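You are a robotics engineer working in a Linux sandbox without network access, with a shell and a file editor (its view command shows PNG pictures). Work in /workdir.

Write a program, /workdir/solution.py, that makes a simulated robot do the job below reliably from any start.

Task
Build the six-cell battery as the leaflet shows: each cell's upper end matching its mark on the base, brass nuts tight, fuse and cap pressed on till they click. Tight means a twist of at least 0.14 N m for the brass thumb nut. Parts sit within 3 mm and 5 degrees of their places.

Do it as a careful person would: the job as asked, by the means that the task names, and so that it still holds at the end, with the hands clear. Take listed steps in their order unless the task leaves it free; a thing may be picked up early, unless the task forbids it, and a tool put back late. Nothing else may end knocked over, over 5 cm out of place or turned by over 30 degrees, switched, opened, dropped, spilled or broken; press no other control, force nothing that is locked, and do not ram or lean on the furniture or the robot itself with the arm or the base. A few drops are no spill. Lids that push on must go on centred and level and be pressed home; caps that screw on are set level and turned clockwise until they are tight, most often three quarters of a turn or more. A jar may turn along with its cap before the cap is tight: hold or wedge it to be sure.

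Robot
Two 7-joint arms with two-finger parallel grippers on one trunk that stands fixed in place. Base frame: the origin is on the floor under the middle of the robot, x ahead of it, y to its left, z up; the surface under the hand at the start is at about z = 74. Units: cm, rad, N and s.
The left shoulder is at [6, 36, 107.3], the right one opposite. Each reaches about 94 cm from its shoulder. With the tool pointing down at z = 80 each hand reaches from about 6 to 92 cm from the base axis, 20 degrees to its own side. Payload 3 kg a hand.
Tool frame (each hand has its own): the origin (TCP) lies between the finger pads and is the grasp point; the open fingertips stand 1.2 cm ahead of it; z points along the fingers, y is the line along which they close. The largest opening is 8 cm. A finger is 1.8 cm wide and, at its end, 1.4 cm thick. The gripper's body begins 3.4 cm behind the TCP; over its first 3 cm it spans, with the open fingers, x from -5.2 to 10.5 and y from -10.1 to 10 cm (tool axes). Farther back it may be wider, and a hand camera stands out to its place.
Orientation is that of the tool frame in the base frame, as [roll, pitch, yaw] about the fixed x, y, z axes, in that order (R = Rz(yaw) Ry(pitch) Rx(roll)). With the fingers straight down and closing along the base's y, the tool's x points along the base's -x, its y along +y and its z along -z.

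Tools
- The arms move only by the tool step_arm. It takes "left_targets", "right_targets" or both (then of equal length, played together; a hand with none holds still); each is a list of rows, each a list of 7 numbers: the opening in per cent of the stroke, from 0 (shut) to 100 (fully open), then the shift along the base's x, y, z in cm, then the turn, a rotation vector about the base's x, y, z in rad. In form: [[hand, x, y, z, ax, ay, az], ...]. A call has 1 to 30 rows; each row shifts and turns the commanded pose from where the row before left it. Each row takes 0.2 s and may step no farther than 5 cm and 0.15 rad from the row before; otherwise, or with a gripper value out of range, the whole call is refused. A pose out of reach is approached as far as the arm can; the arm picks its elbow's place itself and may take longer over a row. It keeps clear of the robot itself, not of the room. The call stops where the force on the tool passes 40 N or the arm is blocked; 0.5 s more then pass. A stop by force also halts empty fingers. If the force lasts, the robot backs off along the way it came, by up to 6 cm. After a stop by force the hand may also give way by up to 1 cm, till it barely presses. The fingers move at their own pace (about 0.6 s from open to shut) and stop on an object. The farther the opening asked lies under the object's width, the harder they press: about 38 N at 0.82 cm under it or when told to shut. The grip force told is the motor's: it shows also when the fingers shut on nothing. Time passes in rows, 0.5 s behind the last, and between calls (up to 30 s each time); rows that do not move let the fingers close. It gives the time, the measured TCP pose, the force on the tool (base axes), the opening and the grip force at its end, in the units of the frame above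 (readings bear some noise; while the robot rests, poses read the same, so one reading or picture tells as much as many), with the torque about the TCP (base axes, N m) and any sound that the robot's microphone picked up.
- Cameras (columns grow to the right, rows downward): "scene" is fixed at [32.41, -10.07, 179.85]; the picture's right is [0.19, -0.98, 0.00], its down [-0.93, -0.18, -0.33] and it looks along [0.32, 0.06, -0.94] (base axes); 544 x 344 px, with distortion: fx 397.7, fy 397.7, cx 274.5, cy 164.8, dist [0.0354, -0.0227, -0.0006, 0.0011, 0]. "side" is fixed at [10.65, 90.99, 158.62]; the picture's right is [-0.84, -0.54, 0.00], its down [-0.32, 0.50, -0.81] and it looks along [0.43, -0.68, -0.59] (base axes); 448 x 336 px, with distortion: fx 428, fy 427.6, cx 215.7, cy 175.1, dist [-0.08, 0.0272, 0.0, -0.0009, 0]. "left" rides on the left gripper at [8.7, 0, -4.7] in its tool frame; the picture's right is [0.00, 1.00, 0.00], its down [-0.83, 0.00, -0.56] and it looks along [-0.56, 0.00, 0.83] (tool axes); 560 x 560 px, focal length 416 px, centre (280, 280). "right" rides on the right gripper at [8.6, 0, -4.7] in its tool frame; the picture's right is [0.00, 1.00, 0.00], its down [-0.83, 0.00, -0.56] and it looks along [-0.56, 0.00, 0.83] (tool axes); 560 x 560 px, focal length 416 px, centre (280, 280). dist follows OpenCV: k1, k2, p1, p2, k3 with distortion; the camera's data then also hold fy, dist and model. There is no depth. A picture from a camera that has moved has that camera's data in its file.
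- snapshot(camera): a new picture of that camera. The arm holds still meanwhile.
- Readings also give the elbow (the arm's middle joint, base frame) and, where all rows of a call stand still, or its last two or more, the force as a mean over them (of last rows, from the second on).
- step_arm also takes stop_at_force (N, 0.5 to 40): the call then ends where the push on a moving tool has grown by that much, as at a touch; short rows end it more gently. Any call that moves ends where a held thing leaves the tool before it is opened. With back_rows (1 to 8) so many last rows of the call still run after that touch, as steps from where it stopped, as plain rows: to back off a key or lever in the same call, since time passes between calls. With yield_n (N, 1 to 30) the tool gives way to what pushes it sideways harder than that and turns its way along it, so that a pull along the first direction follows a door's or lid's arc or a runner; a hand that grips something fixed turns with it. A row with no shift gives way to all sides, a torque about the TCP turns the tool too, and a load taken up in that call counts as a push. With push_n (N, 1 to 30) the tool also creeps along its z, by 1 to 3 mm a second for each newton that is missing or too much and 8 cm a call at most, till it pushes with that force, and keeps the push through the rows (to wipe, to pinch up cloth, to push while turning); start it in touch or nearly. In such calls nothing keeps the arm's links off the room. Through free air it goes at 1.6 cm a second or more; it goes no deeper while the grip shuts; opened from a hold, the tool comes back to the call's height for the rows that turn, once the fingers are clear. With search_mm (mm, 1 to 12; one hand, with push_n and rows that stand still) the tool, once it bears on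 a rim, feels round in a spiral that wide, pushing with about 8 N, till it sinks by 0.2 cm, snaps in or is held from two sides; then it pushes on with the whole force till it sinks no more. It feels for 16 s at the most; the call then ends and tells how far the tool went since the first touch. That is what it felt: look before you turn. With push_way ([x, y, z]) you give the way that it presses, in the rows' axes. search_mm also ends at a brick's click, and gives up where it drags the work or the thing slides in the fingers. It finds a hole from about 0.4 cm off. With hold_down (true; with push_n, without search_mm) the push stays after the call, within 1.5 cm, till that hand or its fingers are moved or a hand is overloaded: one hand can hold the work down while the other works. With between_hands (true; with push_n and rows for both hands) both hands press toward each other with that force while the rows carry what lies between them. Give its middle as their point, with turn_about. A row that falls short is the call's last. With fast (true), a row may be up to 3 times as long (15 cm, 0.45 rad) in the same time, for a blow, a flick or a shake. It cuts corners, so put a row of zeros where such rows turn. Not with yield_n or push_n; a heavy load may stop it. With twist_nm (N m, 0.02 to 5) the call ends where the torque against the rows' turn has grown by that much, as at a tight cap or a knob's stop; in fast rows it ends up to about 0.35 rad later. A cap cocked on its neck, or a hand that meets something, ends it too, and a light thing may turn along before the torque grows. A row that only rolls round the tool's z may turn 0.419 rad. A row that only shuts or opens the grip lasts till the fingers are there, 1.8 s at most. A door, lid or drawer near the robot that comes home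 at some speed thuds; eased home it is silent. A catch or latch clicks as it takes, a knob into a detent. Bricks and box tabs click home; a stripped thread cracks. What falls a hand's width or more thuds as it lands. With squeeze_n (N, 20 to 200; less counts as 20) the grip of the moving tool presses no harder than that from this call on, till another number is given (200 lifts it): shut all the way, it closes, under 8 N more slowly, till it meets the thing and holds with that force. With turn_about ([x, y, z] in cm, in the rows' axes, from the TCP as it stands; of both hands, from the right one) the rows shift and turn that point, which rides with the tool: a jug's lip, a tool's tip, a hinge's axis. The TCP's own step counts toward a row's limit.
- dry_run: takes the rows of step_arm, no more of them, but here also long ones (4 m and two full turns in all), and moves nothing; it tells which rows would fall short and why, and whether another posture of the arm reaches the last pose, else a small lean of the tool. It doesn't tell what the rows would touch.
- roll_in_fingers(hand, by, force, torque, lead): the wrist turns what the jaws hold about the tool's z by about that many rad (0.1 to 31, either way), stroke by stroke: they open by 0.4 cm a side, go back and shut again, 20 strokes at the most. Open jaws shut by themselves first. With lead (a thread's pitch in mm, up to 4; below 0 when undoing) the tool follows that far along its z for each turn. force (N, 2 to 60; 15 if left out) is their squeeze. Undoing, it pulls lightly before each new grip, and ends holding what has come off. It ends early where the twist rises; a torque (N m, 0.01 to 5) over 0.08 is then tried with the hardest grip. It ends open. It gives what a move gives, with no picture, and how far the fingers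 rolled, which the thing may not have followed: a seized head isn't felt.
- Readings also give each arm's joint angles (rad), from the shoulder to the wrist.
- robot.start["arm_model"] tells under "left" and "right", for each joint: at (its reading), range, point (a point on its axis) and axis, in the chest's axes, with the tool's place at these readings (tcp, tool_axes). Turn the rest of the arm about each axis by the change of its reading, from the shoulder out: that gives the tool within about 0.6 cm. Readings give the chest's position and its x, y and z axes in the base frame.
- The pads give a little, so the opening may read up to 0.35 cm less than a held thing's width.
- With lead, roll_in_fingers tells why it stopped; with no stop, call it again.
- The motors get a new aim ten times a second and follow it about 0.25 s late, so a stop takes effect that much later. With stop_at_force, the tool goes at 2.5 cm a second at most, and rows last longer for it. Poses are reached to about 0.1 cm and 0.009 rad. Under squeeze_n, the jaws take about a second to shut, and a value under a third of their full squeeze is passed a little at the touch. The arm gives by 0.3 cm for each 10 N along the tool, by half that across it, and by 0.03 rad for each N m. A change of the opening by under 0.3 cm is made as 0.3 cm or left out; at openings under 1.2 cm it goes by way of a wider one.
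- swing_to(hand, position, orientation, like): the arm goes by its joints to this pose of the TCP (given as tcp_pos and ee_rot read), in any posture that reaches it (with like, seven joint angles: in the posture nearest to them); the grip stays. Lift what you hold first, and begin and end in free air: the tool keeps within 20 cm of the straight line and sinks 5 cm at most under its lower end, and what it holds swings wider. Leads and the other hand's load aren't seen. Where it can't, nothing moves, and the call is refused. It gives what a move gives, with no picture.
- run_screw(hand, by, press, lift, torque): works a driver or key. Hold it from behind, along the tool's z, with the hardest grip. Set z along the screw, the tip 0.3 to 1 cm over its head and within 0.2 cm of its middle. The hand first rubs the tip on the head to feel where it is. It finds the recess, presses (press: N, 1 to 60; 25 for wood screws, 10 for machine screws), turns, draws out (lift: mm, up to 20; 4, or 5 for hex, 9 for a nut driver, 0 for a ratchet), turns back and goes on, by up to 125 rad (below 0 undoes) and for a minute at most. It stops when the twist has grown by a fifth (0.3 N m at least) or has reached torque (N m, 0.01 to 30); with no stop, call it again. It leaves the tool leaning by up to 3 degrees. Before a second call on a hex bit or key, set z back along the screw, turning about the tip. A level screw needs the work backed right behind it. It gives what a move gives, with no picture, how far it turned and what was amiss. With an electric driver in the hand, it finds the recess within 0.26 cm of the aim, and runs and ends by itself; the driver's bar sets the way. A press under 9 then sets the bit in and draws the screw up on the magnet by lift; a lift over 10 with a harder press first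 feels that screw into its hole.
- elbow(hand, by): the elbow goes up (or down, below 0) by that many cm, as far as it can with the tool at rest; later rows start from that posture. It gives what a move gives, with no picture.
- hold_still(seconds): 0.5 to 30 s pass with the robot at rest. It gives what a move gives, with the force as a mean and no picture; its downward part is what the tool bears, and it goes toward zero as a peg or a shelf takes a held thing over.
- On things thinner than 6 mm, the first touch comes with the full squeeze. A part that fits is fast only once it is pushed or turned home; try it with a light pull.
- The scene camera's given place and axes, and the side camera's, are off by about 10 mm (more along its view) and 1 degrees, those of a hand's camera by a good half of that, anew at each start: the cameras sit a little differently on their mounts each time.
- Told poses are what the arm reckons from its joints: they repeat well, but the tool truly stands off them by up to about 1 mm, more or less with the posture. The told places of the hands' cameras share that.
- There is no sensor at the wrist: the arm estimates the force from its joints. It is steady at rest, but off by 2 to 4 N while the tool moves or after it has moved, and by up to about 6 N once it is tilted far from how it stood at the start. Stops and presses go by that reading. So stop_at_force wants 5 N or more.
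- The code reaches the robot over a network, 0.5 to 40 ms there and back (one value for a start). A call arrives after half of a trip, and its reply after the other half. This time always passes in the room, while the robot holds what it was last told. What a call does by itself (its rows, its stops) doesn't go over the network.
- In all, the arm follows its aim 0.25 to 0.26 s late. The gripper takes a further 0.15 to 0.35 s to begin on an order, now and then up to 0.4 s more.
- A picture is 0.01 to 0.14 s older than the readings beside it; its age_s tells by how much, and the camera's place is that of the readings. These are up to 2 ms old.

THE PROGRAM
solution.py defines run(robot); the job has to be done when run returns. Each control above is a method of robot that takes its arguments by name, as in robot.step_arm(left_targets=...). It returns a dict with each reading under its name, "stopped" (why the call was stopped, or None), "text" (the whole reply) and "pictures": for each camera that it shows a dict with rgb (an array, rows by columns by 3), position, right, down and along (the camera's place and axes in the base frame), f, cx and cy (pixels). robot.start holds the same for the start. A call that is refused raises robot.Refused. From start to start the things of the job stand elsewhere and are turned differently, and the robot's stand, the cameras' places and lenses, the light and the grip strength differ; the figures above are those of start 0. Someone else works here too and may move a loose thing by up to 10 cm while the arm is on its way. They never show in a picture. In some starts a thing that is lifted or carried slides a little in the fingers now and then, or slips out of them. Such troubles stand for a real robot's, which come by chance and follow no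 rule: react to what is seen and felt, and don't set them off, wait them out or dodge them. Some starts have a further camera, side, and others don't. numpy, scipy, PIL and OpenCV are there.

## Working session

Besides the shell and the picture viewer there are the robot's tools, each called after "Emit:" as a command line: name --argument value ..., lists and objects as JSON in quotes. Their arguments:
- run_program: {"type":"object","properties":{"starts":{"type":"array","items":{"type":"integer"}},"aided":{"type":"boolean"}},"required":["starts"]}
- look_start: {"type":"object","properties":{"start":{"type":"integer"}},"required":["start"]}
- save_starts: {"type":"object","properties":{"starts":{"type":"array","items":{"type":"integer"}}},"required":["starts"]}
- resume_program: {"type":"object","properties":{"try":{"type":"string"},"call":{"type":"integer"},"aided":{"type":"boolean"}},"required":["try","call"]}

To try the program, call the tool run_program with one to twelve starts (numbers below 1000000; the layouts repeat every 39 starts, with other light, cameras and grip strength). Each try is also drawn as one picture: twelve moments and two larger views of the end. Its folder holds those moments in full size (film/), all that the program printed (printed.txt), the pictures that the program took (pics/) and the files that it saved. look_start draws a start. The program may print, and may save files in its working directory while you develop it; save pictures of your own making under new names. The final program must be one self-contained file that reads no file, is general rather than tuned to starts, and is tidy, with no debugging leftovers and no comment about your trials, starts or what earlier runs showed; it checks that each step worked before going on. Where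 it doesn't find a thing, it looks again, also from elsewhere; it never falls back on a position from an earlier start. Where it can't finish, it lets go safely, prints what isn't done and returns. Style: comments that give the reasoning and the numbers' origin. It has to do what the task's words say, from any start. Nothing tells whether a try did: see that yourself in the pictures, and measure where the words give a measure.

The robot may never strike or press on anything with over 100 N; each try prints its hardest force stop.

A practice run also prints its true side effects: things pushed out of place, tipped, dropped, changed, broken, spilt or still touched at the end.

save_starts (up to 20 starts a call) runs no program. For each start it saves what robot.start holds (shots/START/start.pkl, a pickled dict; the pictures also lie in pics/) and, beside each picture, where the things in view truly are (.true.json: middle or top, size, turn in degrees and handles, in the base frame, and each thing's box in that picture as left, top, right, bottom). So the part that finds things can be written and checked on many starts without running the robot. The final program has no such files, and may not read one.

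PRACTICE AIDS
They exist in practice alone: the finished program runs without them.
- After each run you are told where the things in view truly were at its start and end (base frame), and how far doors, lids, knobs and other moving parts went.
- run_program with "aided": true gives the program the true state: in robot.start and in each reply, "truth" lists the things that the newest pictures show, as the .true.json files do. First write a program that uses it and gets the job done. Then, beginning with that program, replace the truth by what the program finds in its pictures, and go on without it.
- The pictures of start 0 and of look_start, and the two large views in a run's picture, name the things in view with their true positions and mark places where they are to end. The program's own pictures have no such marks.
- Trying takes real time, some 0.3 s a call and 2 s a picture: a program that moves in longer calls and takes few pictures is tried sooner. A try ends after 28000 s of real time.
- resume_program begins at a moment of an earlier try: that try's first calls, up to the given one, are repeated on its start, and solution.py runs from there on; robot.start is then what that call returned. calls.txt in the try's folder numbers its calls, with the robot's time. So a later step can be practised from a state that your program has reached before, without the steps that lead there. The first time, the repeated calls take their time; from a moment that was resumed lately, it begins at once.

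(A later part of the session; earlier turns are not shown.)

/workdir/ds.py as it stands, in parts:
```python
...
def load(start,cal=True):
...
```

```bash
cd /workdir; cat src/h_job.py src/z_run.py
```

```text
# ---------------------------------------------------------------------------
# Handling: looking, taking, setting down
# ---------------------------------------------------------------------------

# The left camera's places (x, y) and the tool's lean for looking the bench over; the right
# ones are mirrored. From 42 cm up, they show every place from several sides.
SURVEY = [(36, 32, 4), (36, 18, 4), (36, 4, 4), (46, 4, -18), (46, 18, -18), (46, 32, -18),
          (62, 32, -18), (62, 18, -18), (62, 4, -18)]
# Each further survey looks from a little elsewhere: a shift, and a turn.
ELSEWHERE = [((0, 0, 0), 0), ((4, 6, -4), -20), ((-2, -5, -6), 15), ((6, 10, 2), 30)]


def camera_at(place, yaw, pitch):
    axes = tool_axes(yaw, lean_toward(yaw, pitch))
    return pose(place - axes @ CAMERA[:3, 3], axes)


def marks_agree(views, base):
    """Whether the marks on the base read as the leaflet has them: red for plus, black for minus."""
    area = block_points((-0.75, 0.75), (MARK_Y - 0.3, MARK_Y + 0.3), (1, 1), 0.15)
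    for x, kind in zip(CELL_X, MARKS):
        points = apply(base, area + (x, 0, 0))
        colours = np.hstack([view.colours(view.project(points)[None])[:, view.sees(points)] for view in views])
        if not colours.size or (likeness(colours, 'red').sum() > likeness(colours, 'black').sum()) != (kind is PLUS):
            return False
    return True


class Handling:
    def __init__(self, robot):
        self.rig = Rig(robot)
        self.arms = [Arm(self.rig, side) for side in ('left', 'right')]
        self.arms[1].other, self.arms[0].other = self.arms
        self.bench = Bench(self.arms)
        self.surveys, self.done = 0, 0

    def go(self, arm, target):
        """Up, across and down to the target, or to the lowest place over it that is 1.5 cm clear."""
        arm.other.park()
        relief = self.bench.relief(arm.load)
        heights = np.maximum(relief.wide, relief.clutter)
        points = np.vstack([HAND, finger_points(arm.opening)])
        if arm.load:
            points = np.vstack([points, apply(arm.held, arm.load.kind.surface[::10])])

        def lack(tool):
            return max(1.5 - headroom(heights, apply(tool, points)), 0)

        target = shifted(target, lack(target) * EZ)
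        if distance(arm.aim[:2, 3], target[:2, 3]) > 15 and arm.load is not self.bench.battery:
            # On a long way, keep over a standing cell's height: one may have been moved.
            heights = np.maximum(heights, 7.6)
        for top in np.arange(min(arm.aim[2, 3], target[2, 3]), 112, 1.0):
            up, over = (at_height(end, max(end[2, 3], top)) for end in (arm.aim, target))
            if not any(lack(tool) > 0.05 for tool in [up, *arm.path(up, over, 1.5)]):
                break
        # A row's pause at each corner keeps the arm from cutting it.
        corners = [corner for corner, end in ((up, arm.aim), (over, target)) if corner[2, 3] > end[2, 3] + 0.01] * 2
        arm.move(*sorted(corners, key=lambda corner: corner is over), target)

    def views_from(self, arm, tool, spread):
        """Two views, from spread cm to both sides of a tool pose, the nearer one first."""
        places = [tool @ pose((0, y, 0)) for y in (-spread, spread)]
        views = []
        for place in sorted(places, key=lambda place: distance(place[:3, 3], arm.aim[:3, 3])):
            # At the end of its reach the arm looks from a little nearer.
            inward = unit((arm.shoulder - place[:3, 3]) * (1, 1, 0))
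            self.go(arm, shifted(place, inward * max(1.5 - arm.reach_left(place), 0)))
            views.append(arm.look())
        return views

    def calibrate(self, arm, views):
        """Learn a camera's white and its mount's error from views all round the base."""
        camera = arm.camera
        camera.white = table_colour([view.rgb for view in views])

        def fitted(guess, views):
            camera.mount = np.eye(4)
            where, share = fit(BASE.shape, views, guess, [1, 1, 0.3, 0.003, 0.003, 0.1],
                               (1.5, 1, 0.5, 0.25, 0.1, 0.05), with_mount=True)
            return where, share * painted_share(BASE, views, where)

        camera.mount = np.eye(4)
        guesses = [guess for guess, _ in proposals(BASE, views, 1)]
        if not guesses:
            raise Trouble('the base was not found')
        middle = guesses[0][:3, 3] + 3 * EZ
        # Turning the wrist shows the mount's error across the tool, leaning it the error along it.
        stands = [(0, 26), (-24, 30), (14, 34), (-12, 24), (-30, 26), (0, 36), (-34, 34)]
        close = []
        for k, wrist in enumerate((-145, -100, -50, 0, 50, 100, 145)[::arm.sign]):
            for pitch, span in stands[k % 3:] + stands[:k % 3]:
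                tool = camera_at(middle, arm.bearing(middle) + (wrist - 45 * arm.sign) * DEG, pitch * DEG)
                tool = shifted(tool, -span * (tool @ CAMERA)[:3, 2])
                hand = apply(tool, np.vstack([HAND, TIP * EZ]))
                # The room isn't mapped yet, so the hand stays high and well short of the leaflets.
                if arm.might_reach(tool) and hand[:, 2].min() > 89 and np.all(hand[:, 0] < 58 + hand[:, 2] / 4):
                    arm.move(tool)
                    close.append(arm.look())
                    break
        views = close + best_views(BASE, views, guesses[0])
        guess = max((guesses[0], guesses[0] @ level((0, 0, 0), np.pi)), key=lambda guess: fitted(guess, views)[1])
        where, score = fitted(guess, views)
        worst = min(painted_share(BASE, [view], where) for view in close)
        log('CAL', arm.side, len(close), round(score, 2), round(worst, 2), difference(np.eye(4), camera.mount), marks_agree(views, where))  #DBG
        if score < BASE.floor or worst < 0.4 or not marks_agree(views, where):
            raise Trouble('the base did not look the same from all sides')
        camera.calibrated = True

    def find_battery(self, views):
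        """Find the base with all that is on it so far, and tell its ends apart."""
        before = self.bench.battery
        found = search(BUILT[self.done], views, 1, [], [before.pose] if before else [])
        if not found:
            raise Trouble('the base was not found')
        # Once parts hide its marks, it is taken to point the way it did.
        ends = [level((*found[0].middle[:2], TABLE), yaw_of(found[0].pose) + flip) for flip in (0, np.pi)]
        ends = [end for end in ends if (end[:3, 0] @ before.pose[:3, 0] > 0 if self.done else marks_agree(views, end))]
        if not ends:
            raise Trouble('the marks on the base could not be read')
        self.bench.battery = found[0]
        self.bench.battery.pose = ends[0]

    def survey(self, placed=()):
        """Look the whole bench over. placed are parts that may be on the battery, as steps."""
        shift, yaw = ELSEWHERE[self.surveys % len(ELSEWHERE)]
        self.surveys += 1
        views, bench = [], self.bench
        for arm in self.arms[::-1]:
            arm.park()
        for arm in self.arms:
            own = []
            if not arm.load and arm.opening < STROKE:
                arm.grip(STROKE)
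            for x, y, pitch in SURVEY:
                arm.swing(camera_at(np.add((x, y, 116), shift) * (1, arm.sign, 1), arm.sign * yaw * DEG, pitch * DEG))
                own.append(arm.look())
            if not arm.camera.calibrated:
                self.calibrate(arm, own)
            arm.park()
            views += own
        log('SURVEYED')  #DBG
        self.find_battery(views)
        known = [bench.battery, *[Part(step.kind, step.place(bench.battery.pose, step.seat)) for step in placed]]
        bench.loose = []
        for kind in KIT:
            count = sum(step.kind is kind for step in STEPS[self.done:])
            count -= sum(bool(arm.load) and arm.load.kind is kind for arm in self.arms)
            bench.loose += search(kind, views, count, known + bench.loose) if count else []
        bench.room = Room(views, known + bench.loose)
        report(self)  #DBG

    def inspect(self, arm, grasp):
        """Measure a part from close by."""
        part = grasp.part
        arm.opening = max(grasp.opening, 6)
        views = self.views_from(arm, grasp.tool @ pose((0, 0, -9)), 4)
        where, score = match(part.kind, views, part.pose, 0.6, self.bench.hiding(part))
        log('INSPECT', part.kind.name, round(score, 2), where[:3, 3], round(tilt_of(where) / DEG), difference(part.pose, where))  #DBG
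        if score < part.kind.floor:
            raise Trouble(f'the {part.kind.name} is no longer where it was')
        part.pose, part.inspected = where, True

    def take(self, arm, grasp):
        part = grasp.part
        before = grasp.tool @ pose((0, 0, -3))
        arm.opening = grasp.opening
        self.go(arm, before)
        if not arm.move(before, stop_at_force=8):
            self.bench.blocked.append(apply(grasp.tool, (0, 2, TIP)))
            raise Trouble(f'the hand did not get to the {part.kind.name}')
        # One more look, from so near that little can change before the fingers shut.
        view, hidden_by = arm.look(), self.bench.hiding(part)
        where, share = fit(part.kind.shape, [view], part.pose, [0.2, 0.2, 0.003, 0.001, 0.001, 0.01],
                           (0.2, 0.1, 0.05), hidden_by, level(part.middle, 0))
        score = share * painted_share(part.kind, [view], where, hidden_by)
        if view.sees(part.points, hidden_by).mean() < 0.3:
            where, score = part.pose, 1.0
        log('TAKE', arm.side, part.kind.name, round(score, 2), 'cost', round(grasp.cost, 1), 'lean', round(lean_of(grasp.tool) / DEG), grasp.square, difference(part.pose, where))  #DBG
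        if score < 0.5 * part.kind.floor:
            raise Trouble(f'the {part.kind.name} is no longer where it was')
        tool = shifted(grasp.tool, apply(where, part.kind.middle) - part.middle)
        if not arm.move(tool, pace=1, stop_at_force=7):
            if distance(arm.pose[:3, 3], tool[:3, 3]) > 0.35:
                self.bench.blocked += list(apply(tool, [(0, y, TIP) for y in (-2, 2)]))
                arm.move(before)
                raise Trouble(f'the fingers met something beside the {part.kind.name}')
            arm.move(arm.aim @ pose((0, 0, -0.1)))
        as_it_lay = inverse(arm.pose) @ where
        width = arm.grip(0, squeeze_n=200)
        log('GRIP', width, grasp.width)  #DBG
        # Held by two edges, a part reads wider; the pads give by up to 0.35.
        if not max(grasp.width - 0.5, 0.25) < width < grasp.width + 0.8:
            arm.grip(grasp.opening)
            arm.move(before)
            raise Trouble(f'the fingers did not get hold of the {part.kind.name}')
        # The jaws centre the part between them; along them it stays where it was.
        off = apply(as_it_lay, part.kind.middle) - apply(grasp.held, part.kind.middle)
        arm.load, arm.held = part, shifted(grasp.held, off * (1, 0, 1) * grasp.square)
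        if part is not self.bench.battery:
            self.bench.loose.remove(part)
            # Slowly, until a cell is out of its rack.
            arm.move(shifted(arm.aim, 3.5 * EZ), pace=1.2)
            self.measure_load(arm, as_it_lay)

    def measure_load(self, arm, *other_guesses):
        """See how the part sits in the fingers. Gives the view, with the part hiding what is behind it."""
        view, kind = arm.look(past_load=False), arm.load.kind
        pads = view.tool @ pose((0, 0, 0.6))
        # A cell or the fuse may be partly in its hole.
        hidden_by = self.bench.battery.solids(-0.06) if kind in (*CELLS, FUSE) else ()

        def fitted(held, spread):
            where, share = fit(kind.shape, [view], view.tool @ held, spread, (0.3, 0.15, 0.07, 0.04), hidden_by, pads)
            return inverse(view.tool) @ where, share * painted_share(kind, [view], where, hidden_by)

        # Between flat pads a part can slide along them and swing about the line of closing.
        slid = [pose((x, 0, 0.6 + z), turn(swing * EY)) @ pose((0, 0, -0.6)) @ arm.held
                for swing in (0, 0.12, -0.12, 0.3, -0.3, 0.6, -0.6) for x, z in ((0, 0), (0, 0.5), (0.5, 0), (-0.5, 0))]
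        held, score = arm.held, 0.0
        for k, guess in enumerate([slid[0], *other_guesses, *slid[1:]]):
            askew = 0.1 if 0 < k <= len(other_guesses) else 0.01
            found, merit = fitted(guess, [0.3, 0.1, 0.3, askew, 0.1, askew])
            # A small box looks much the same after a swing, so a swing has to earn its place.
            merit *= 1 - 0.6 * min(np.linalg.norm(difference(arm.held, found)[3:]), 0.6) * (k > len(other_guesses))
            held, score = max((held, score), (found, merit), key=lambda fit: fit[1])
            if score > 1.4 * kind.floor:
                break
        change = inverse(arm.held @ pose(kind.middle)) @ held @ pose(kind.middle)
        log('HELD', kind.name, round(score, 2), k, difference(np.eye(4), change))  #DBG
        if score < 0.6 * kind.floor:
            raise Trouble(f'the {kind.name} could not be made out in the fingers')
        if kind in (NUT, CAP, FUSE) and np.linalg.norm(change[:3, 3]) < 0.25 and tilt_of(change) < 5 * DEG:
            # One view tells a small part's distance and lean poorly; if it hasn't slid, they are known better.
            held = fitted(arm.held, [0.2, 0.05, 0.002, 0.001, 0.001, 0.001 if kind is NUT else 0.02])[0]
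        arm.held = held
        view.solids += Part(kind, view.tool @ held).solids()
        return view

    def let_go(self, arm):
        if arm.load:
            arm.load = None
            arm.grip(arm.width + 1.3)
        arm.move(shifted(arm.aim, 3 * EZ), pace=1.5)

    def set_down(self, arm, tool):
        part = arm.load
        self.go(arm, tool)
        if part is not self.bench.battery:
            # It may have slid on the way; then the tool is put where that leaves the part as planned.
            before = arm.held
            self.measure_load(arm)
            low = [apply(tool @ held, part.kind.corners)[:, 2].min() for held in (before, arm.held)]
            tool = shifted(tool, max(low[0] - low[1], 0) * EZ)
        arm.move(shifted(tool, 0.05 * EZ), pace=0.5, stop_at_force=6)
        middle = apply(arm.pose @ arm.held, part.kind.middle)
        part.pose = level((*middle[:2], TABLE), yaw_of(arm.pose @ arm.held)) @ pose(-part.kind.middle * (1, 1, 0))
        part.inspected = False
        log('DOWN', part.kind.name, part.pose[:3, 3], round(yaw_of(part.pose) / DEG))  #DBG
        if part is not self.bench.battery:
            self.bench.loose.append(part)
        self.let_go(arm)
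def run(robot):
    robot = robot if RESUME else Counting(robot)  #DBG
    job = restore(robot, *RESUME) if RESUME else None  #DBG
    job = job or Job(robot)
    try:
        job.build()
        print('The battery is built.')
    except (Failure, robot.Refused) as failure:
        left = [step.kind.name for step in STEPS[job.done:]] + ['tightening the nuts'] * (not job.tight)
        print(f'Stopped because {failure}. Not done: {", ".join(left)}.')
    job.withdraw()
    truth(job, 'all')  #DBG
```

```bash
cd /workdir; cat src/i_build.py
```

```text
# ---------------------------------------------------------------------------
# Building the battery
# ---------------------------------------------------------------------------

# The posts' thread moves a nut by this much for each turn; a stroke uses most of the wrist's range.
PITCH, NUT_STROKE = 0.08, 300 * DEG
# The TCP over a nut's underside, so that the fingertips keep 2 mm off the cover, and the opening round it.
NUT_GRIP, NUT_OPENING = 1.4 * EZ, 3.0
# The task asks for 0.14 N m; half as much again allows for the robot's estimate of it.
TIGHT = 0.22
# Where a part is aimed, along and across the battery, when it didn't go in: twice as measured, then
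# off by most of the 1 mm that the holes' chamfers catch.
AIMS = [(0, 0), (0, 0), (0, 0.08), (0, -0.08), (0.08, 0), (-0.08, 0), (0, 0.16), (0, -0.16)]


class Job(Handling):
    def __init__(self, robot):
        super().__init__(robot)
        # Whether the bench has to be looked over, and whether this step's part has been let go in its place.
        self.stale, self.released = True, False
        self.tight = False

    def locate(self, views, hidden_by=()):
        """Measure the battery. Once the cover is on, it is the top that matters, not the base."""
        battery = self.bench.battery
        covered = any(step.kind is COVER for step in STEPS[:self.done])
        shape = [prism for prism in battery.kind.shape if prism.high > 8.9 or not covered]
        hidden_by = [*hidden_by, *self.bench.hiding(battery)]
        guess = level(battery.pose[:3, 3], yaw_of(battery.pose))
        where, score = guess, 0.0
        for reaches in ((0.6, 0.3, 0.15, 0.07, 0.05), (1.8, 1.2, 0.6, 0.3, 0.15, 0.07, 0.05)):
            found, share = fit(shape, views, guess, np.array([1, 1, 0.5, 0.015, 0.015, 0.1]) * reaches[0], reaches,
                               hidden_by, guess @ pose((0, 0, 9 * covered)))
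            where, score = max((where, score), (found, share * painted_share(battery.kind, views, found, hidden_by)),
                               key=lambda fit: fit[1])
            if score > 2.5 * battery.kind.floor:
                break
        log('LOCATE', len(views), round(share, 2), round(score, 2), where[:3, 3], difference(battery.pose, where))  #DBG
        if score < battery.kind.floor:
            raise Trouble('the battery is no longer where it was')
        battery.pose = where

    def height_of(self, step, where):
        """How high the higher foot of a part stands over the base's underside."""
        return apply(inverse(self.bench.battery.pose), step.feet(where))[:, 2].max()

    def put_on(self, arm, step):
        """Put the part in the hand in its place. False if that can't be done as it is held."""
        battery = self.bench.battery
        for aim in AIMS:
            put = self.bench.best_put(arm, step)
            log('PUT', arm.side, step.kind.name, aim, put)  #DBG
            if not put:
                return False
            spin, release = put

            def tool_at(z):
                return step.place(battery.pose @ pose((*aim, 0)), z, spin) @ inverse(arm.held)

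            over = max(step.mouth, POST_TOP) + 1.0
            views = self.views_from(arm, tool_at(over) @ pose((0, 0, -2.5)), 6)
            self.locate(views)
            self.go(arm, tool_at(over))
            self.measure_load(arm)
            arm.move(tool_at(over))
            if not arm.move(tool_at(step.mouth + 0.45), pace=1, stop_at_force=8):
                continue
            # Part and battery are now in one picture, so the camera's errors are the same for both.
            self.locate([*views, self.measure_load(arm)])
            arm.settle(tool_at(step.mouth + 0.45), step.feet(arm.held))
            log('AT', apply(inverse(battery.pose), step.feet(arm.pose @ arm.held)).ravel())  #DBG
            # The arm gives by 0.03 cm for each newton, so it is aimed that much past the seat.
            last = release if release > step.seat else step.seat - 0.03 * step.force - 0.1
            first = step.mouth - 2 * step.bite if step.kind.long else last
            self.rig.heard = ''
            arm.move(shifted(arm.aim, (first - step.mouth - 0.45) * EZ), pace=0.2, stop_at_force=step.force)
            # A strip that has missed a post swings in the fingers with hardly any force, so look.
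            self.measure_load(arm)
            height = self.height_of(step, arm.pose @ arm.held)
            log('IN', round(height, 2), 'snap' in self.rig.heard)  #DBG
            if height < step.mouth - step.bite:
                if step.kind.long:
                    now = self.height_of(step, arm.aim @ arm.held)
                    arm.move(shifted(arm.aim, (last - now) * EZ), pace=0.5, stop_at_force=step.force)
                    log('DOWN TO', round(self.height_of(step, arm.pose @ arm.held), 2))  #DBG
                self.released = True
                if step.kind is NUT:
                    # Of the 0.5 cm down to the cover, half is enough to have it safely on the thread.
                    arm.load = None
                    self.run_down(arm, self.stroke(arm, (arm.pose @ arm.held)[:3, 3], NUT_STROKE)[0], 0.2)
                self.let_go(arm)
                return True
            arm.move(shifted(arm.aim, 1.5 * EZ), pace=0.5)
        return False

    def over_battery(self, step, z, arm=None, yaws=(0, 1, 2, 3), x=None):
        """The handiest arm and upright tool pose at a height over a step's place, clear of the posts."""
        battery, relief = self.bench.battery.pose, self.bench.relief()
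        options = []
        for other, k in itertools.product(self.arms, yaws):
            place = apply(battery, (step.x if x is None else x, 0, z))
            tool = pose(place, tool_axes(yaw_of(battery) + k * np.pi / 2))
            if other.might_reach(tool) and headroom(relief.wide, apply(tool, HAND)) > 0.1:
                turn_to = abs(other.wrist_turn(tool) - other.wrist_turn(other.aim))
                options.append((strain(other, tool) + 0.1 * turn_to + other.parked, other, tool))
        if not options:
            raise Trouble(f'no hand can get over the {step.kind.name}')
        return min(options, key=lambda option: option[0])[1:]

    def seen_on(self, step):
        """The pose in which this step's part is seen on the battery, or None."""
        battery, kind = self.bench.battery, step.kind
        arm, tool = self.over_battery(step, max(step.seat, 5) + 9.5, yaws=(1, 3) if kind in (FUSE, CAP) else (0, 2))
        arm.opening = STROKE
        views = self.views_from(arm, tool, 6)
        self.locate(views, Part(kind, step.place(battery.pose, step.seat)).solids())
        hidden_by = [prism.solid(battery.pose, -0.06) for prism in battery.kind.shape]
        best = None, 0.0
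        for z in np.arange(step.seat, step.mouth + 0.1, 0.4):
            guess = step.place(battery.pose, z)
            where, share = fit(kind.shape, views, guess, [0.1, 0.1, 0.3, 0.02, 0.05, 0.02 if kind.alike else 0.001],
                               (0.25, 0.12, 0.06), hidden_by, guess @ inverse(step.upright))
            best = max(best, (where, share * painted_share(kind, views, where, hidden_by)), key=lambda fit: fit[1])
            if best[1] > 1.7 * kind.floor:
                break
        log('SEEN', kind.name, round(best[1], 2), best[0] is not None and apply(inverse(battery.pose), step.feet(best[0])).ravel())  #DBG
        return best[0] if best[1] > 0.6 * kind.floor else None

    def press(self, step, where, force):
        """Push a part home with the shut fingertips, a strip at its higher end."""
        feet = apply(inverse(self.bench.battery.pose), step.feet(where))
        x = 4 * np.sign(feet[feet[:, 2].argmax(), 0]) if step.kind.long else step.x
        x = FUSE_X if step.kind is BOARD and x > 0 else x
        top = max(prism.high for prism in step.shape if np.abs(prism.points[:, 0] - x).min() < 1.1)
        arm, tool = self.over_battery(step, top + TIP, yaws=(1, 3) if step.kind in (FUSE, CAP) else (0, 2), x=x)
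        above = shifted(tool, (feet[:, 2].max() - step.seat + 0.8) * EZ)
        arm.opening = 0
        self.go(arm, above)
        arm.move(above, stop_at_force=8)
        arm.move(shifted(tool, -(0.03 * force + 0.1) * EZ), pace=0.2, stop_at_force=force)
        log('PRESSED', force, round(arm.pose[2, 3] - tool[2, 3], 2), 'snap' in self.rig.heard)  #DBG
        arm.move(above)

    def check(self, step):
        """Whether this step's part is in its place, after pressing it home if need be."""
        for force in (20, 28, 34, None):
            where = self.seen_on(step)
            if where is None:
                return False
            over = self.height_of(step, where) - step.seat
            # A nut is tightened later, and the next strip pushes the link strip down.
            seated = over < {NUT: 0.42 + QUICK, LINK: 2.0}.get(step.kind, 0.22)
            if seated and (step.kind not in (FUSE, CAP) or 'snap' in self.rig.heard or force is None):
                return True
            if force and step.kind is NUT:
                self.screw_down(step, 0.25)
            elif force:
                self.press(step, where, force)
        raise Failure(f'the {step.kind.name} stays {over:.1f} cm over its seat')

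    def see_nut(self, arm, guess):
        """The nut between the open fingers: the middle of its underside."""
        view = arm.look()
        where, share = fit(NUT.shape, [view], pose(guess), [0.2, 0.2, 0.1, 0.003, 0.003, 0.001], (0.25, 0.12, 0.05, 0.03))
        score = share * painted_share(NUT, [view], where)
        log('NUT', round(score, 2), apply(inverse(self.bench.battery.pose), where[:3, 3]))  #DBG
        if score < 0.4 * NUT.floor:
            raise Trouble('the nut is not where it was')
        # One view tells the height poorly, but the nut can't be under its seat.
        return np.maximum(where[:3, 3], (-np.inf, -np.inf, self.bench.battery.pose[2, 3] + NUT_SEAT))

    def grip_nut(self, arm, nut, angle, squeeze):
        """Shut the fingers on the nut, with the wrist turned back for a stroke of that angle."""
        arm.move(pose(nut + NUT_GRIP, arm.aim[:3, :3]))
        arm.move(pose(nut + NUT_GRIP, arm.upright(nut, angle / 2)))
        arm.grip(0, squeeze_n=squeeze)

    def stroke(self, arm, nut, angle, pace=0.41, twist=0.3):
        """Turn the nut in the fingers clockwise and open them.

        Gives where the nut is then, and whether the twist stopped the stroke."""
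        # 4 N from above make the thread catch. A row that only rolls the tool may turn 0.419 rad.
        arm.move(shifted(arm.aim, -0.12 * EZ))
        count = int(angle / pace) + 1
        before = arm.pose  #DBG
        free = arm.follow([arm.aim @ level((0, 0, 0), angle * (k + 1) / count) for k in range(count)], twist_nm=twist)
        log('STROKE', round(angle, 2), free, round(wrap(yaw_of(before) - yaw_of(arm.pose)), 2), arm.reading('gripper_force'))  #DBG
        arm.grip(NUT_OPENING)
        return self.see_nut(arm, nut - PITCH * angle / (2 * np.pi) * EZ), not free

    def run_down(self, arm, nut, depth):
        """Screw the nut between the open fingers so much further down its post.

        The lightest grip slips on a seated nut before the battery turns along."""
        count = int(depth / PITCH * 2 * np.pi / NUT_STROKE + 0.9)
        for _ in range(count):
            if QUICK: break  #DBG
            angle = min(depth / PITCH * 2 * np.pi / count, NUT_STROKE)
            self.grip_nut(arm, nut, angle, 20)
            nut, _ = self.stroke(arm, nut, angle)
        return nut

    def reach_for_nut(self, step):
        """Bring open fingers round a nut on its post. Gives the arm, the nut's place and its gap over the cover."""
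        where = self.seen_on(step)
        if where is None:
            raise Trouble('a nut was not seen on its post')
        arm, _ = self.over_battery(step, step.seat + 1.4)
        tool = pose(where[:3, 3] + NUT_GRIP, arm.upright(where[:3, 3], 0))
        arm.opening = NUT_OPENING
        self.go(arm, tool)
        arm.move(tool, pace=1, stop_at_force=8)
        return arm, self.see_nut(arm, where[:3, 3]), self.height_of(step, where) - step.seat

    def screw_down(self, step, gap):
        """Screw a nut down till about that gap is left under it."""
        arm, nut, now = self.reach_for_nut(step)
        self.run_down(arm, nut, now - gap)
        self.let_go(arm)

    def tighten(self, step):
        """Seat a nut, then turn it with the hardest grip till the twist has stopped the wrist twice.

        The strokes are short, as the battery may turn along from some 0.25 N m on. A weak grip
        slips at about that twist, so a nut that stays seated through all rounds is tight as well."""
        arm, nut, gap = self.reach_for_nut(step)
        nut, stops = self.run_down(arm, nut, gap + PITCH / 4), 0
        for _ in range(6):
            if QUICK: break  #DBG
            self.grip_nut(arm, nut, 0, 200)
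            nut, stopped = self.stroke(arm, nut, 0.7, 0.14, TIGHT)
            truth(self, 'nut')  #DBG
            stops += stopped
            if stops == 2:
                break
            if not stopped:
                nut = self.run_down(arm, nut, 0.8 * PITCH)
        self.let_go(arm)
        where = self.seen_on(step)
        if where is None or self.height_of(step, where) > step.seat + 0.12 + QUICK:
            raise Trouble('a nut did not come down on the cover')

    def tighten_nuts(self):
        """The stack rests on the cells, 2 cm inside the posts, so one nut alone would lever its far
        end up. Hence neither is tightened before the other is nearly down, and the first one again."""
        first, second = [step for step in STEPS if step.kind is NUT]
        self.screw_down(second, PITCH / 2)
        for step in (first, second, first):
            self.tighten(step)
        self.tight = True
        return True

    def fetch(self, step, parts):
        """One move toward having one of the parts in a hand."""
        pick = self.bench.next_pick(step, parts)
        if not pick:
            raise Trouble(f'there is no way to take the {parts[0].kind.name}')
        _, arm, grasp = pick
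        log('PICK', round(pick[0], 2), arm.side, grasp.part.kind.name)  #DBG
        if grasp.part.inspected:
            self.take(arm, grasp)
        else:
            self.inspect(arm, grasp)

    def set_aside(self, arm, step):
        spot = self.bench.staging_spot(arm, step)
        if not spot:
            raise Trouble(f'there is no room to set the {arm.load.kind.name} down')
        log('STAGE', round(spot[0], 2))  #DBG
        self.set_down(arm, spot[1])

    def holder(self):
        return next((arm for arm in self.arms if arm.load), None)

    def place_base(self):
        """One move toward having the base where both hands can work on it. True when it is."""
        site = self.bench.better_site()
        if site and not site[1].part.inspected:
            self.inspect(*site[:2])
            return False
        if site:
            arm, grasp, tool = site
            self.take(arm, grasp)
            try:
                self.set_down(arm, tool)
            finally:
                self.stale = True
        return True

    def clear_site(self):
        """One move toward having no part so near the base that the battery would hem it in."""
        if self.holder():
            self.set_aside(self.holder(), None)
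            return False
        parts = [part for part in self.bench.hemmed_in() if self.bench.any_pick(part, self.bench.relief(part))]
        if parts:
            self.fetch(None, parts)
        return not parts

    def advance(self):
        """One move toward the next step's part being in its place. True when it is."""
        step, arm = STEPS[self.done], self.holder()
        if self.released:
            if not self.check(step):
                self.released = False
                raise Trouble(f'the {step.kind.name} did not stay in its place')
            self.done, self.released = self.done + 1, False
            self.bench.battery.kind = BUILT[self.done]
            truth(self, step.kind.name)  #DBG
            return True
        if not arm:
            parts = [part for part in self.bench.loose if part.kind is step.kind]
            if not parts:
                raise Trouble(f'the {step.kind.name} was not found')
            self.fetch(step, parts)
        elif arm.load.kind is not step.kind or not self.put_on(arm, step):
            self.set_aside(arm, step)
        return False

    def persist(self, move):
        """Repeat a move until it says that it is done, looking the bench over after any trouble."""
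        troubles = []
        for _ in range(30):
            checkpoint(self)  #DBG
            try:
                if self.stale:
                    self.survey(STEPS[self.done:][:self.released])
                    self.stale = False
                for arm in self.arms:
                    arm.straighten()
                if move():
                    return
            except (Trouble, self.rig.robot.Refused) as trouble:
                log('TROUBLE', trouble)  #DBG
                truth(self, 'all')  #DBG
                self.stale = True
                troubles.append(str(trouble))
                if len(troubles) > 5:
                    break
        raise Failure(troubles[-1] if troubles else 'the moves led nowhere')

    def build(self):
        if not self.done and not self.holder():  #DBG
          self.persist(self.place_base)
          self.persist(self.clear_site)
        for step in STEPS[self.done:]:
            if step.kind is FUSE and not self.tight:
                self.persist(self.tighten_nuts)
            self.persist(self.advance)

    def withdraw(self):
        """Set down whatever a hand still holds, and take both hands well clear."""
        for arm in self.arms:
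            spot = arm.load and self.bench.staging_spot(arm, None)
            if spot:
                self.set_down(arm, spot[1])
            arm.park()
```

```bash
cd /workdir; ls runs | tail -12; for r in runs/035_*; do echo == $r; grep -E "HELD" $r/log.txt | awk '{ $1=""; print }' | python3 -c "
import sys,re
for l in sys.stdin:
    v=[float(x) for x in re.findall(r'-?\d+\.\d*(?:e-?\d+)?',l.split('[')[1])]
    if max(abs(x) for x in v[:3])>0.2 or max(abs(x) for x in v[3:])>0.08: print(l.strip())
" | head -14; done
```

```text
031_start36
032_start36
033_start36
034_start36
035_start55
035_start56
035_start57
035_start58
035_start59
035_start60
035_start61
035_start62
== runs/035_start55
HELD nut 0.7 0 [ 0.02 0.312 0.168 -0.004 -0.005 0. ]
HELD fuse 0.69 0 [-0.003 0.345 -0.056 -0.071 0. 0. ]
HELD cap 0.95 0 [-0.006 0.078 -0.05 -0.156 0. 0.001]
== runs/035_start56
HELD contact board 0.65 0 [ 0.006 -0.098 -0.285 -0.048 -0.006 -0.001]
HELD fuse 0.63 1 [-0.015 -0.123 -0.448 -0.009 0.004 0.002]
HELD fuse 0.54 4 [ 0.009 -0.22 -0.124 -0.189 -0. 0.002]
HELD fuse 0.66 0 [ 0.011 0.389 -0.032 0.016 -0.002 -0. ]
HELD fuse 0.59 0 [-0.11 0.214 -0.02 -0.003 0.004 0.001]
HELD fuse 0.52 4 [-0.007 0.49 -0.33 -0.206 -0.003 -0.001]
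HELD fuse 0.7 0 [-0.024 0.221 -0.02 0.017 -0.004 0.001]
== runs/035_start57
== runs/035_start58
HELD minus cell 0.19 27 [ 0.192 0.397 -0.099 0.03 -0.015 0. ]
HELD plus cell 0.14 27 [ 0.087 0.113 -0.619 -0.058 0.058 -0. ]
HELD fuse 0.61 0 [-0.005 0.143 -0.145 -0.147 0.004 -0. ]
HELD fuse 0.74 0 [-0.003 0.583 -0.042 0.002 0. -0. ]
HELD fuse 0.76 0 [ 0.027 0.299 -0.018 -0.005 -0.002 -0.001]
HELD fuse 0.75 0 [-0.036 -0.233 0.006 0.002 -0.001 -0.001]
HELD fuse 0.3 28 [-0.095 -0.474 -0.007 0.079 -0.002 0.002]
HELD fuse 0.3 27 [-0.027 0.151 -0.731 0.35 -0.001 0.006]
HELD fuse 0.59 4 [-0.018 0.011 -0.158 -0.165 0.002 -0.001]
HELD fuse 0.68 0 [ 0.016 0.332 -0.013 0.013 0.008 -0.001]
== runs/035_start59
HELD black holder 0.79 0 [-0.029 -0.007 -0.254 -0.003 0.051 -0.002]
HELD plus cell 0.62 0 [ 0.068 -0.204 -0.027 -0.035 -0.012 -0. ]
HELD fuse 0.59 0 [-0.016 0.243 -0.135 -0.109 -0.01 -0.001]
HELD fuse 0.7 0 [-0.017 0.321 -0.027 0.026 0.004 -0. ]
HELD fuse 0.53 0 [ 0.014 0.079 -0.214 0.036 -0.006 -0.005]
HELD fuse 0.54 0 [ 0.002 0.183 -0.102 -0.112 -0.007 0. ]
HELD fuse 0.66 0 [-0.04 0.483 -0.038 0.029 0.001 0.001]
== runs/035_start60
HELD plus cell 0.4 0 [ 0.218 0.158 -0.008 0.036 -0.054 0. ]
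HELD fuse 0.47 0 [-0.004 0.22 -0.038 0.04 -0.005 0.002]
HELD fuse 0.65 4 [ 0.026 0.566 -0.322 -0.167 -0.002 0.001]
HELD fuse 0.67 0 [ 0.015 -0.262 0.014 -0.006 0.001 0. ]
HELD fuse 0.72 0 [-0.007 0.21 -0.013 0.001 0. 0. ]
HELD fuse 0.7 0 [-0.012 0.212 -0.012 0.001 -0.001 -0.001]
HELD fuse 0.74 0 [ 0.01 0.205 -0.014 0.002 0.002 0.001]
HELD fuse 0.74 0 [ 0.01 0.205 -0.012 0.001 -0. -0.001]
HELD fuse 0.69 0 [-0.036 0.21 -0.012 0.001 0. -0.001]
HELD fuse 0.68 0 [ 0.01 0.209 -0.013 0.002 0.001 -0. ]
HELD fuse 0.5 0 [-0.015 0.217 -0.047 0.042 -0.003 0.001]
HELD fuse 0.52 0 [-0.041 0.225 -0.038 0.043 0.003 -0.001]
HELD fuse 0.73 4 [ 0.053 0.592 -0.324 -0.154 0.003 -0. ]
== runs/035_start61
HELD minus cell 0.55 0 [ 0.009 -0.008 -0.256 -0.001 -0.002 -0. ]
== runs/035_start62
HELD plus cell 0.32 0 [ 0.274 -0.298 -0.064 -0.054 -0.049 0.001]
HELD contact board 0.73 0 [-0.012 -0.049 0.204 -0.002 -0.028 0.005]
HELD fuse 0.73 0 [ 0.033 0.332 -0.154 -0.127 -0.003 0. ]
HELD fuse 0.73 0 [-0.014 -0.298 0.009 -0.001 0.001 -0. ]
HELD fuse 0.72 0 [ 0.028 0.257 -0.008 -0. -0.001 0.001]
HELD fuse 0.69 0 [-0.007 -0.373 0.013 -0.002 -0.002 0. ]
HELD fuse 0.68 0 [-0.037 0.304 -0.009 0. 0.002 -0.002]
HELD cap 0.46 27 [ 0.008 -0.263 0.154 -0.025 -0.006 0.004]
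```

```bash
cd /workdir; grep -l "DOWN minus" runs/*/log.txt; grep -h "DOWN minus\|DOWN plus" runs/*/log.txt | head; grep -h TROUBLE -A1 runs/035_start57/log.txt runs/035_start61/log.txt | cut -c1-1300 | head -8; ls runs/035_start61; python3 - <<'E'
import json,glob
for t in json.load(open('shots/22/pics/000_scene.true.json')) if glob.glob('shots/22/pics/000_scene.true.json') else []:
    print(t)
E
```

```text
runs/035_start56/log.txt
 504.4 DOWN minus cell [70.07  6.03 74.  ] 60
 387.9 DOWN plus cell [40.133  1.949 74.   ] 60
 148.0 TROUBLE the link strip slipped out of the fingers
 148.4 TRUTH base[61.1, -3.3, 79.4]y-29t0 link strip[63.3, 22.3, 75.7]y-89t0 black cell holder[75.3, 22.5, 76.0]y-89t0 grey cell holder[46.8, 14.2, 74.9]y164t2 contact board[81.7, 9.2, 75.9]y93t5 cover[69.3, 22.4, 75.9]y-89t0 cell[76.5, 5.9, 77.5]y-109t0 cell[74.7, -22.7, 78.1]y-95t180 cell[80.8, -2.9, 77.5]y-31t0 cell[80.3, -18.0, 78.1]y-95t180 cell[76.6, -34.6, 77.5]y61t0 cell[74.2, -27.9, 78.1]y-95t180 nut[75.6, -6.1, 74.6]y138t0 nut[63.5, -28.1, 74.7]y-120t13 purple fuse[49.6, -13.9, 74.4]y119t90 red socket cap[55.3, 6.9, 74.8]y116t0
--
 325.8 TROUBLE the plus cell slipped out of the fingers
 326.3 TRUTH base[61.1, -3.3, 79.4]y-29t0 link strip[61.1, -3.3, 75.3]y-29t0 black cell holder[61.1, -3.3, 76.2]y-29t0 grey cell holder[46.8, 14.2, 74.9]y164t2 contact board[81.7, 9.2, 75.9]y93t5 cover[69.3, 22.4, 75.9]y-89t0 cell[55.7, -0.4, 79.1]y-63t0 cell[74.7, -22.7, 78.1]y-95t180 cell[80.8, -2.9, 77.5]y-31t0 cell[57.9, -1.5, 79.1]y-5t180 cell[72.3, -32.7, 75.4]y61t84 cell[74.2, -27.9, 78.1]y-95t180 nut[75.6, -6.1, 74.6]y138t0 nut[63.5, -28.1, 74.7]y-120t13 purple fuse[49.6, -13.9, 74.4]y119t90 red socket cap[55.3, 6.9, 74.8]y116t0
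--
 448.3 TROUBLE the plus cell was not found
 448.7 TRUTH base[61.1, -3.2, 79.4]y-29t0 link strip[61.1, -3.3, 75.3]y-29t0 black cell holder[61.0, -3.3, 76.2]y-29t0 grey cell holder[46.8, 14.2, 74.9]y164t2 contact board[81.7, 9.2, 75.9]y93t5 cover[69.3, 22.4, 75.9]y-89t0 cell[55.7, -0.4, 79.1]y-63t0 cell[62.1, -3.9, 79.1]y-4t180 cell[60.0, -2.7, 79.1]y91t0 cell[57.9, -1.5, 79.1]y-5t180 cell[70.5, -37.4, 75.0]y67t90 cell[74.2, -27.9, 78.1]y-95t180 nut[75.6, -6.1, 74.6]y138t0 nut[63.5, -28.1, 74.7]y-120t13 purple fuse[49.6, -13.9, 74.4]y119t90 red socket cap[55.3, 6.9, 74.8]y116t0
bench1.pkl
bench2.pkl
bench3.pkl
bench4.pkl
bench5.pkl
bench6.pkl
bench7.pkl
bench8.pkl
calls.txt
film
film.png
kept.pkl
log.txt
pics
printed.txt
solution.py
state104.pkl
state149.pkl
state154.pkl
state162.pkl
state183.pkl
state188.pkl
state195.pkl
state203.pkl
state219.pkl
state224.pkl
state233.pkl
state243.pkl
state246.pkl
state295.pkl
state303.pkl
state312.pkl
state327.pkl
state332.pkl
state341.pkl
state348.pkl
state355.pkl
state365.pkl
state380.pkl
state385.pkl
state393.pkl
state408.pkl
state413.pkl
state422.pkl
state456.pkl
state461.pkl
state462.pkl
state505.pkl
state546.pkl
state589.pkl
state630.pkl
state86.pkl
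time_s
things
```

View /workdir/start0/pics/000_scene.png

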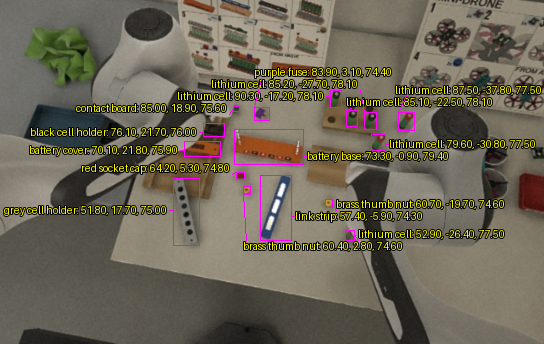

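```bash
cd /workdir; for r in 56 57 61; do grep -B4 "slipped out" runs/035_start$r/log.txt | cut -c1-330; echo; done
```

```text
 261.9     +step_arm {'left_targets': 4, 'stop_at_force': 7} t=263.0 L[46.19, 42.67, 75.4] F[0.6, 1.7, -0.5] w4.0 J[-0.0, 0.4, -0.1, 2.6, 0.3, 0.1, -2.1] | 
 262.3     +step_arm {'left_targets': 1, 'squeeze_n': 200} t=264.1 L[46.2, 42.67, 75.4] F[0.9, 1.6, 0.0] w2.67 J[-0.0, 0.4, -0.1, 2.6, 0.3, 0.1, -2.1] | 
 262.3 GRIP 2.67 2.8
 264.2     +step_arm {'left_targets': 3} t=265.3 L[46.11, 42.63, 78.95] F[0.1, -1.2, -1.8] w0.0 J[0.0, 0.3, -0.2, 2.7, 0.2, 0.2, -2.0] | stopped in row 3 (left hand): the held thing left the tool; the commanded pose is now the measured one
 264.2 TROUBLE the link strip slipped out of the fingers

 147.3     +step_arm {'left_targets': 4, 'stop_at_force': 7} t=128.7 L[63.2, 26.32, 76.97] F[1.1, -0.1, 1.2] w4.0 J[0.0, 0.6, 0.1, 2.1, -0.2, 0.4, -1.2] | 
 147.6     +step_arm {'left_targets': 1, 'squeeze_n': 200} t=129.6 L[63.2, 26.32, 76.92] F[1.6, 0.4, -0.3] w2.7 J[0.0, 0.6, 0.1, 2.1, -0.2, 0.4, -1.2] | 
 147.6 GRIP 2.7 2.8
 148.0     +step_arm {'left_targets': 3} t=130.7 L[63.16, 26.4, 80.41] F[1.2, 0.0, 0.0] w0.0 J[0.0, 0.5, 0.1, 2.1, -0.2, 0.5, -1.3] | stopped in row 3 (left hand): the held thing left the tool; the commanded pose is now the measured one
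 148.0 TROUBLE the link strip slipped out of the fingers
--
 324.8     +step_arm {'right_targets': 4, 'stop_at_force': 7} t=338.4 R[76.76, -34.73, 80.31] F[1.5, -0.3, -1.1] w3.31 J[-0.1, 0.8, 0.2, 1.5, -0.2, 0.8, -0.7] | 
 325.2     +step_arm {'right_targets': 1, 'squeeze_n': 200} t=339.5 R[76.76, -34.72, 80.31] F[1.4, -0.3, -1.4] w2.06 J[-0.1, 0.8, 0.2, 1.5, -0.2, 0.8, -0.7] | 
 325.2 GRIP 2.06 2.1
 325.8     +step_arm {'right_targets': 3} t=340.8 R[76.74, -34.76, 83.82] F[0.7, -1.2, -2.0] w0.0 J[-0.1, 0.8, 0.2, 1.5, -0.2, 0.8, -0.7] | stopped in row 3 (right hand): the held thing left the tool; the commanded pose is now the measured one
 325.8 TROUBLE the plus cell slipped out of the fingers

 268.1 HELD plus cell 0.42 0 [-0.087 -0.023  0.084  0.009  0.005  0.   ]
 268.1 STATE 243 2
 268.2 PUT right plus cell (0, 0) (np.float64(2.3561875409504185), 1.6)
 268.7     +step_arm {'right_targets': 11} t=282.5 R[70.63, -28.13, 89.93] F[0.9, -0.4, 0.8] w0.0 J[-0.1, 0.5, 0.2, 1.8, -0.2, 0.8, -0.6] | stopped in row 4 (right hand): the held thing left the tool; the commanded pose is now the measured one
 268.7 TROUBLE the plus cell slipped out of the fingers
```

```bash
cd /workdir; for r in 55 62; do echo == $r; ./ls_ 035_start$r 150 | awk '/PUT .* nut/{f=1} f' | grep -E "PUT|LOCATE|AT |IN |SEEN|PRESSED|INSPECT|TAKE" | cut -c8-130 | sed 's/np.float64//' | head -120 | awk 'NR>0' | grep -v "^LOCATE 2" | tail -62; done
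```

```text
== 55
AT [-8.064  0.275 11.221 -8.313 -0.271 11.221]
IN 10.29 False
SEEN nut 0.49 [-8.512  0.014 10.43  -7.912  0.014 10.434]
SEEN nut 0.52 [-8.571  0.002 10.357 -7.972  0.002 10.34 ]
SEEN nut 0.57 [ 7.85   0.018 10.328  8.449  0.018 10.309]
SEEN nut 0.62 [ 7.888 -0.008 10.37   8.488 -0.008 10.359]
SEEN nut 0.51 [-8.484  0.011 10.387 -7.884  0.011 10.4  ]
SEEN nut 0.56 [-8.579  0.013 10.375 -7.98   0.013 10.357]
SEEN nut 0.57 [ 7.918 -0.009 10.392  8.518 -0.009 10.409]
SEEN nut 0.69 [ 7.844 -0.021 10.387  8.444 -0.022 10.377]
INSPECT fuse 0.62 [ 35.59  -19.969  73.934] 1 [-0.062  0.009 -0.116  0.013 -0.013  0.002]
TAKE right fuse 0.57 cost 0.8 lean 24 True [-0.029  0.137 -0.002  0.    -0.     0.003]
PUT right fuse (0, 0) (3.141592653589793, 10.5)
LOCATE 3 0.59 0.47 [63.328  4.12  74.193] [-0.027  0.166 -0.172  0.012  0.002  0.005]
AT [ 3.524 -0.008 12.247  2.924 -0.004 12.244]
IN 11.36 False
PUT right fuse (0, 0) (3.141592653589793, 10.5)
LOCATE 3 0.61 0.54 [63.361  4.303 74.067] [ 0.058  0.083 -0.133  0.004 -0.004 -0.001]
AT [ 3.522 -0.021 12.191  2.922 -0.019 12.182]
IN 11.55 False
PUT right fuse (0, 0.08) (3.141592653589793, 10.5)
LOCATE 3 0.65 0.55 [63.353  4.28  74.165] [ 0.044  0.116 -0.1    0.007 -0.004 -0.004]
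AT [ 3.495  0.074 12.169  2.895  0.074 12.164]
IN 10.77 False
SEEN fuse 0.5 [ 2.931  0.032 11.054  3.531  0.04  11.046]
PRESSED 20 0.11 True
SEEN fuse 0.57 [ 2.944 -0.012 10.442  3.544 -0.009 10.444]
INSPECT cap 0.84 [ 42.306 -14.343  74.535] 0 [-0.158 -0.402  0.902  0.002 -0.003 -0.004]
TAKE left cap 0.57 cost 0.0 lean 0 True [ 0.081 -0.115  0.    -0.     0.     0.   ]
PUT left cap (0, 0) (0.0, 10.1)
LOCATE 3 0.29 0.27 [63.65   4.252 74.355] [ 0.03   0.057  0.041  0.014 -0.006  0.006]
AT [-4.276 -0.013 11.274 -3.676 -0.014 11.271]
IN 10.84 False
PUT left cap (0, 0) (0.0, 10.1)
LOCATE 3 0.46 0.43 [63.426  4.214 74.312] [-0.005 -0.019 -0.043 -0.006 -0.001 -0.004]
AT [-4.276  0.022 11.254 -3.676  0.024 11.253]
IN 10.65 False
PUT left cap (0, 0.08) (0.0, 10.1)
LOCATE 3 0.49 0.47 [63.493  4.218 74.283] [-0.005  0.01   0.032  0.003  0.004  0.001]
AT [-4.292  0.075 11.274 -3.692  0.074 11.273]
IN 10.91 False
PUT left cap (0, -0.08) (0.0, 10.1)
LOCATE 3 0.38 0.34 [63.509  4.205 74.295] [0.018 0.018 0.054 0.005 0.002 0.001]
AT [-4.28  -0.072 11.263 -3.68  -0.069 11.259]
IN 10.86 False
PUT left cap (0.08, 0) (0.0, 10.1)
LOCATE 3 0.34 0.31 [63.614  4.245 74.254] [ 0.021  0.005 -0.044 -0.002 -0.     0.   ]
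AT [-4.202  0.002 11.257 -3.602  0.004 11.259]
IN 10.91 False
PUT left cap (-0.08, 0) (0.0, 10.1)
LOCATE 3 0.4 0.37 [63.626  4.232 74.23 ] [-0.007  0.025 -0.013  0.002  0.008  0.007]
AT [-4.366 -0.002 11.188 -3.766 -0.004 11.194]
IN 10.94 False
PUT left cap (0, 0.16) (0.0, 10.1)
LOCATE 3 0.45 0.42 [63.554  4.231 74.27 ] [-0.006 -0.016 -0.004 -0.001  0.     0.   ]
AT [-4.229  0.114 11.219 -3.629  0.111 11.218]
IN 10.93 False
PUT left cap (0, -0.16) (0.0, 10.1)
LOCATE 3 0.42 0.39 [63.525  4.295 74.258] [ 0.02   0.011 -0.015  0.     0.     0.002]
AT [-4.334 -0.166 11.235 -3.734 -0.166 11.241]
IN 10.19 True
SEEN cap 0.88 [-4.267  0.085  9.864 -3.667  0.088  9.863]
== 62
IN 10.41 False
SEEN nut 0.49 [-8.458  0.032 10.463 -7.858  0.032 10.447]
SEEN nut 0.53 [-8.458  0.035 10.454 -7.858  0.035 10.454]
SEEN nut 0.53 [ 7.93   0.008 10.426  8.53   0.008 10.448]
SEEN nut 0.56 [ 7.967  0.008 10.419  8.566  0.008 10.447]
SEEN nut 0.69 [-8.506  0.014 10.439 -7.906  0.014 10.444]
SEEN nut 0.69 [-8.459  0.014 10.411 -7.86   0.014 10.442]
SEEN nut 0.58 [ 7.967 -0.001 10.422  8.567 -0.001 10.444]
SEEN nut 0.54 [ 7.948  0.003 10.422  8.548  0.003 10.437]
INSPECT fuse 0.74 [ 49.711 -14.93   74.563] 21 [-0.031  0.032  0.078  0.075 -0.076 -0.001]
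TAKE right fuse 0.56 cost 0.1 lean 3 True [-0.013 -0.054  0.02   0.     0.001  0.003]
PUT right fuse (0, 0) None
INSPECT fuse 0.51 [46.731 -2.351 74.023] 1 [ 0.321 -0.032  0.023  0.018  0.001 -0.025]
TAKE left fuse 0.7 cost 0.8 lean 24 True [-0.007  0.094 -0.002 -0.    -0.     0.002]
PUT left fuse (0, 0) (0.0, 10.5)
LOCATE 3 0.69 0.59 [53.125 11.694 74.188] [ 0.05  -0.041 -0.018 -0.004 -0.004  0.001]
AT [ 2.902 -0.025 12.127  3.502 -0.026 12.133]
IN 11.32 False
PUT left fuse (0, 0) (0.0, 10.5)
LOCATE 3 0.65 0.59 [53.094 11.717 74.16 ] [ 0.095 -0.05  -0.026 -0.004 -0.009  0.003]
AT [ 2.925 -0.001 12.142  3.525  0.001 12.151]
IN 11.35 False
PUT left fuse (0, 0.08) (0.0, 10.5)
LOCATE 3 0.64 0.58 [53.125 11.67  74.151] [ 0.112 -0.072 -0.011 -0.007 -0.011  0.005]
AT [ 2.881  0.078 12.188  3.481  0.079 12.194]
IN 11.63 False
PUT left fuse (0, -0.08) (0.0, 10.5)
LOCATE 3 0.69 0.62 [53.189 11.632 74.183] [ 0.027 -0.025  0.015 -0.003 -0.003  0.002]
AT [ 2.883 -0.108 12.155  3.483 -0.108 12.165]
IN 11.38 False
PUT left fuse (0.08, 0) (0.0, 10.5)
LOCATE 3 0.68 0.6 [53.128 11.686 74.121] [ 0.05  -0.114 -0.088 -0.009 -0.006  0.002]
AT [ 2.982  0.032 12.184  3.582  0.031 12.189]
IN 11.42 False
PUT left fuse (-0.08, 0) (0.0, 10.5)
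LOCATE 3 0.69 0.65 [53.073 11.652 74.189] [ 0.074  0.005  0.049 -0.001 -0.006  0.003]
AT [ 2.825  0.013 12.111  3.425  0.014 12.114]
IN 11.32 False
PUT left fuse (0, 0.16) (0.0, 10.5)
LOCATE 3 0.58 0.53 [53.087 11.738 74.071] [ 0.095 -0.113 -0.065 -0.008 -0.01   0.005]
AT [ 2.901  0.134 12.121  3.501  0.133 12.124]
IN 11.82 False
PUT left fuse (0, -0.16) (0.0, 10.5)
LOCATE 3 0.63 0.54 [53.112 11.544 74.251] [ 0.057  0.094  0.099  0.006 -0.004  0.001]
AT [ 2.905 -0.193 12.031  3.505 -0.196 12.04 ]
IN 10.79 False
SEEN fuse 0.7 [ 2.906 -0.07  10.836  3.506 -0.063 10.838]
PRESSED 20 0.16 False
SEEN fuse 0.71 [ 2.889 -0.012 10.742  3.489 -0.005 10.744]
PRESSED 28 -0.13 True
SEEN fuse 0.6 [ 2.891 -0.047 10.274  3.491 -0.044 10.279]
INSPECT cap 0.95 [ 53.227 -20.351  73.957] 1 [ 0.12   0.018 -0.004  0.026 -0.008  0.004]
TAKE left cap 0.97 cost 0.0 lean 1 True [ 0.039 -0.016  0.001 -0.    -0.    -0.001]
PUT left cap (0, 0) (0.0, 10.1)
LOCATE 3 0.42 0.34 [53.015 11.89  73.972] [ 0.017  0.037 -0.025  0.002 -0.001  0.001]
AT [-4.286  0.029 11.242 -3.686  0.032 11.245]
IN 10.95 False
PUT left cap (0, 0) (0.0, 10.1)
LOCATE 3 0.38 0.32 [53.013 11.921 73.992] [ 0.004  0.006 -0.012  0.     0.     0.001]
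AT [-4.315  0.028 11.295 -3.715  0.03  11.297]
IN 10.24 True
SEEN cap 0.64 [-4.331  0.069  9.851 -3.731  0.067  9.849]
```

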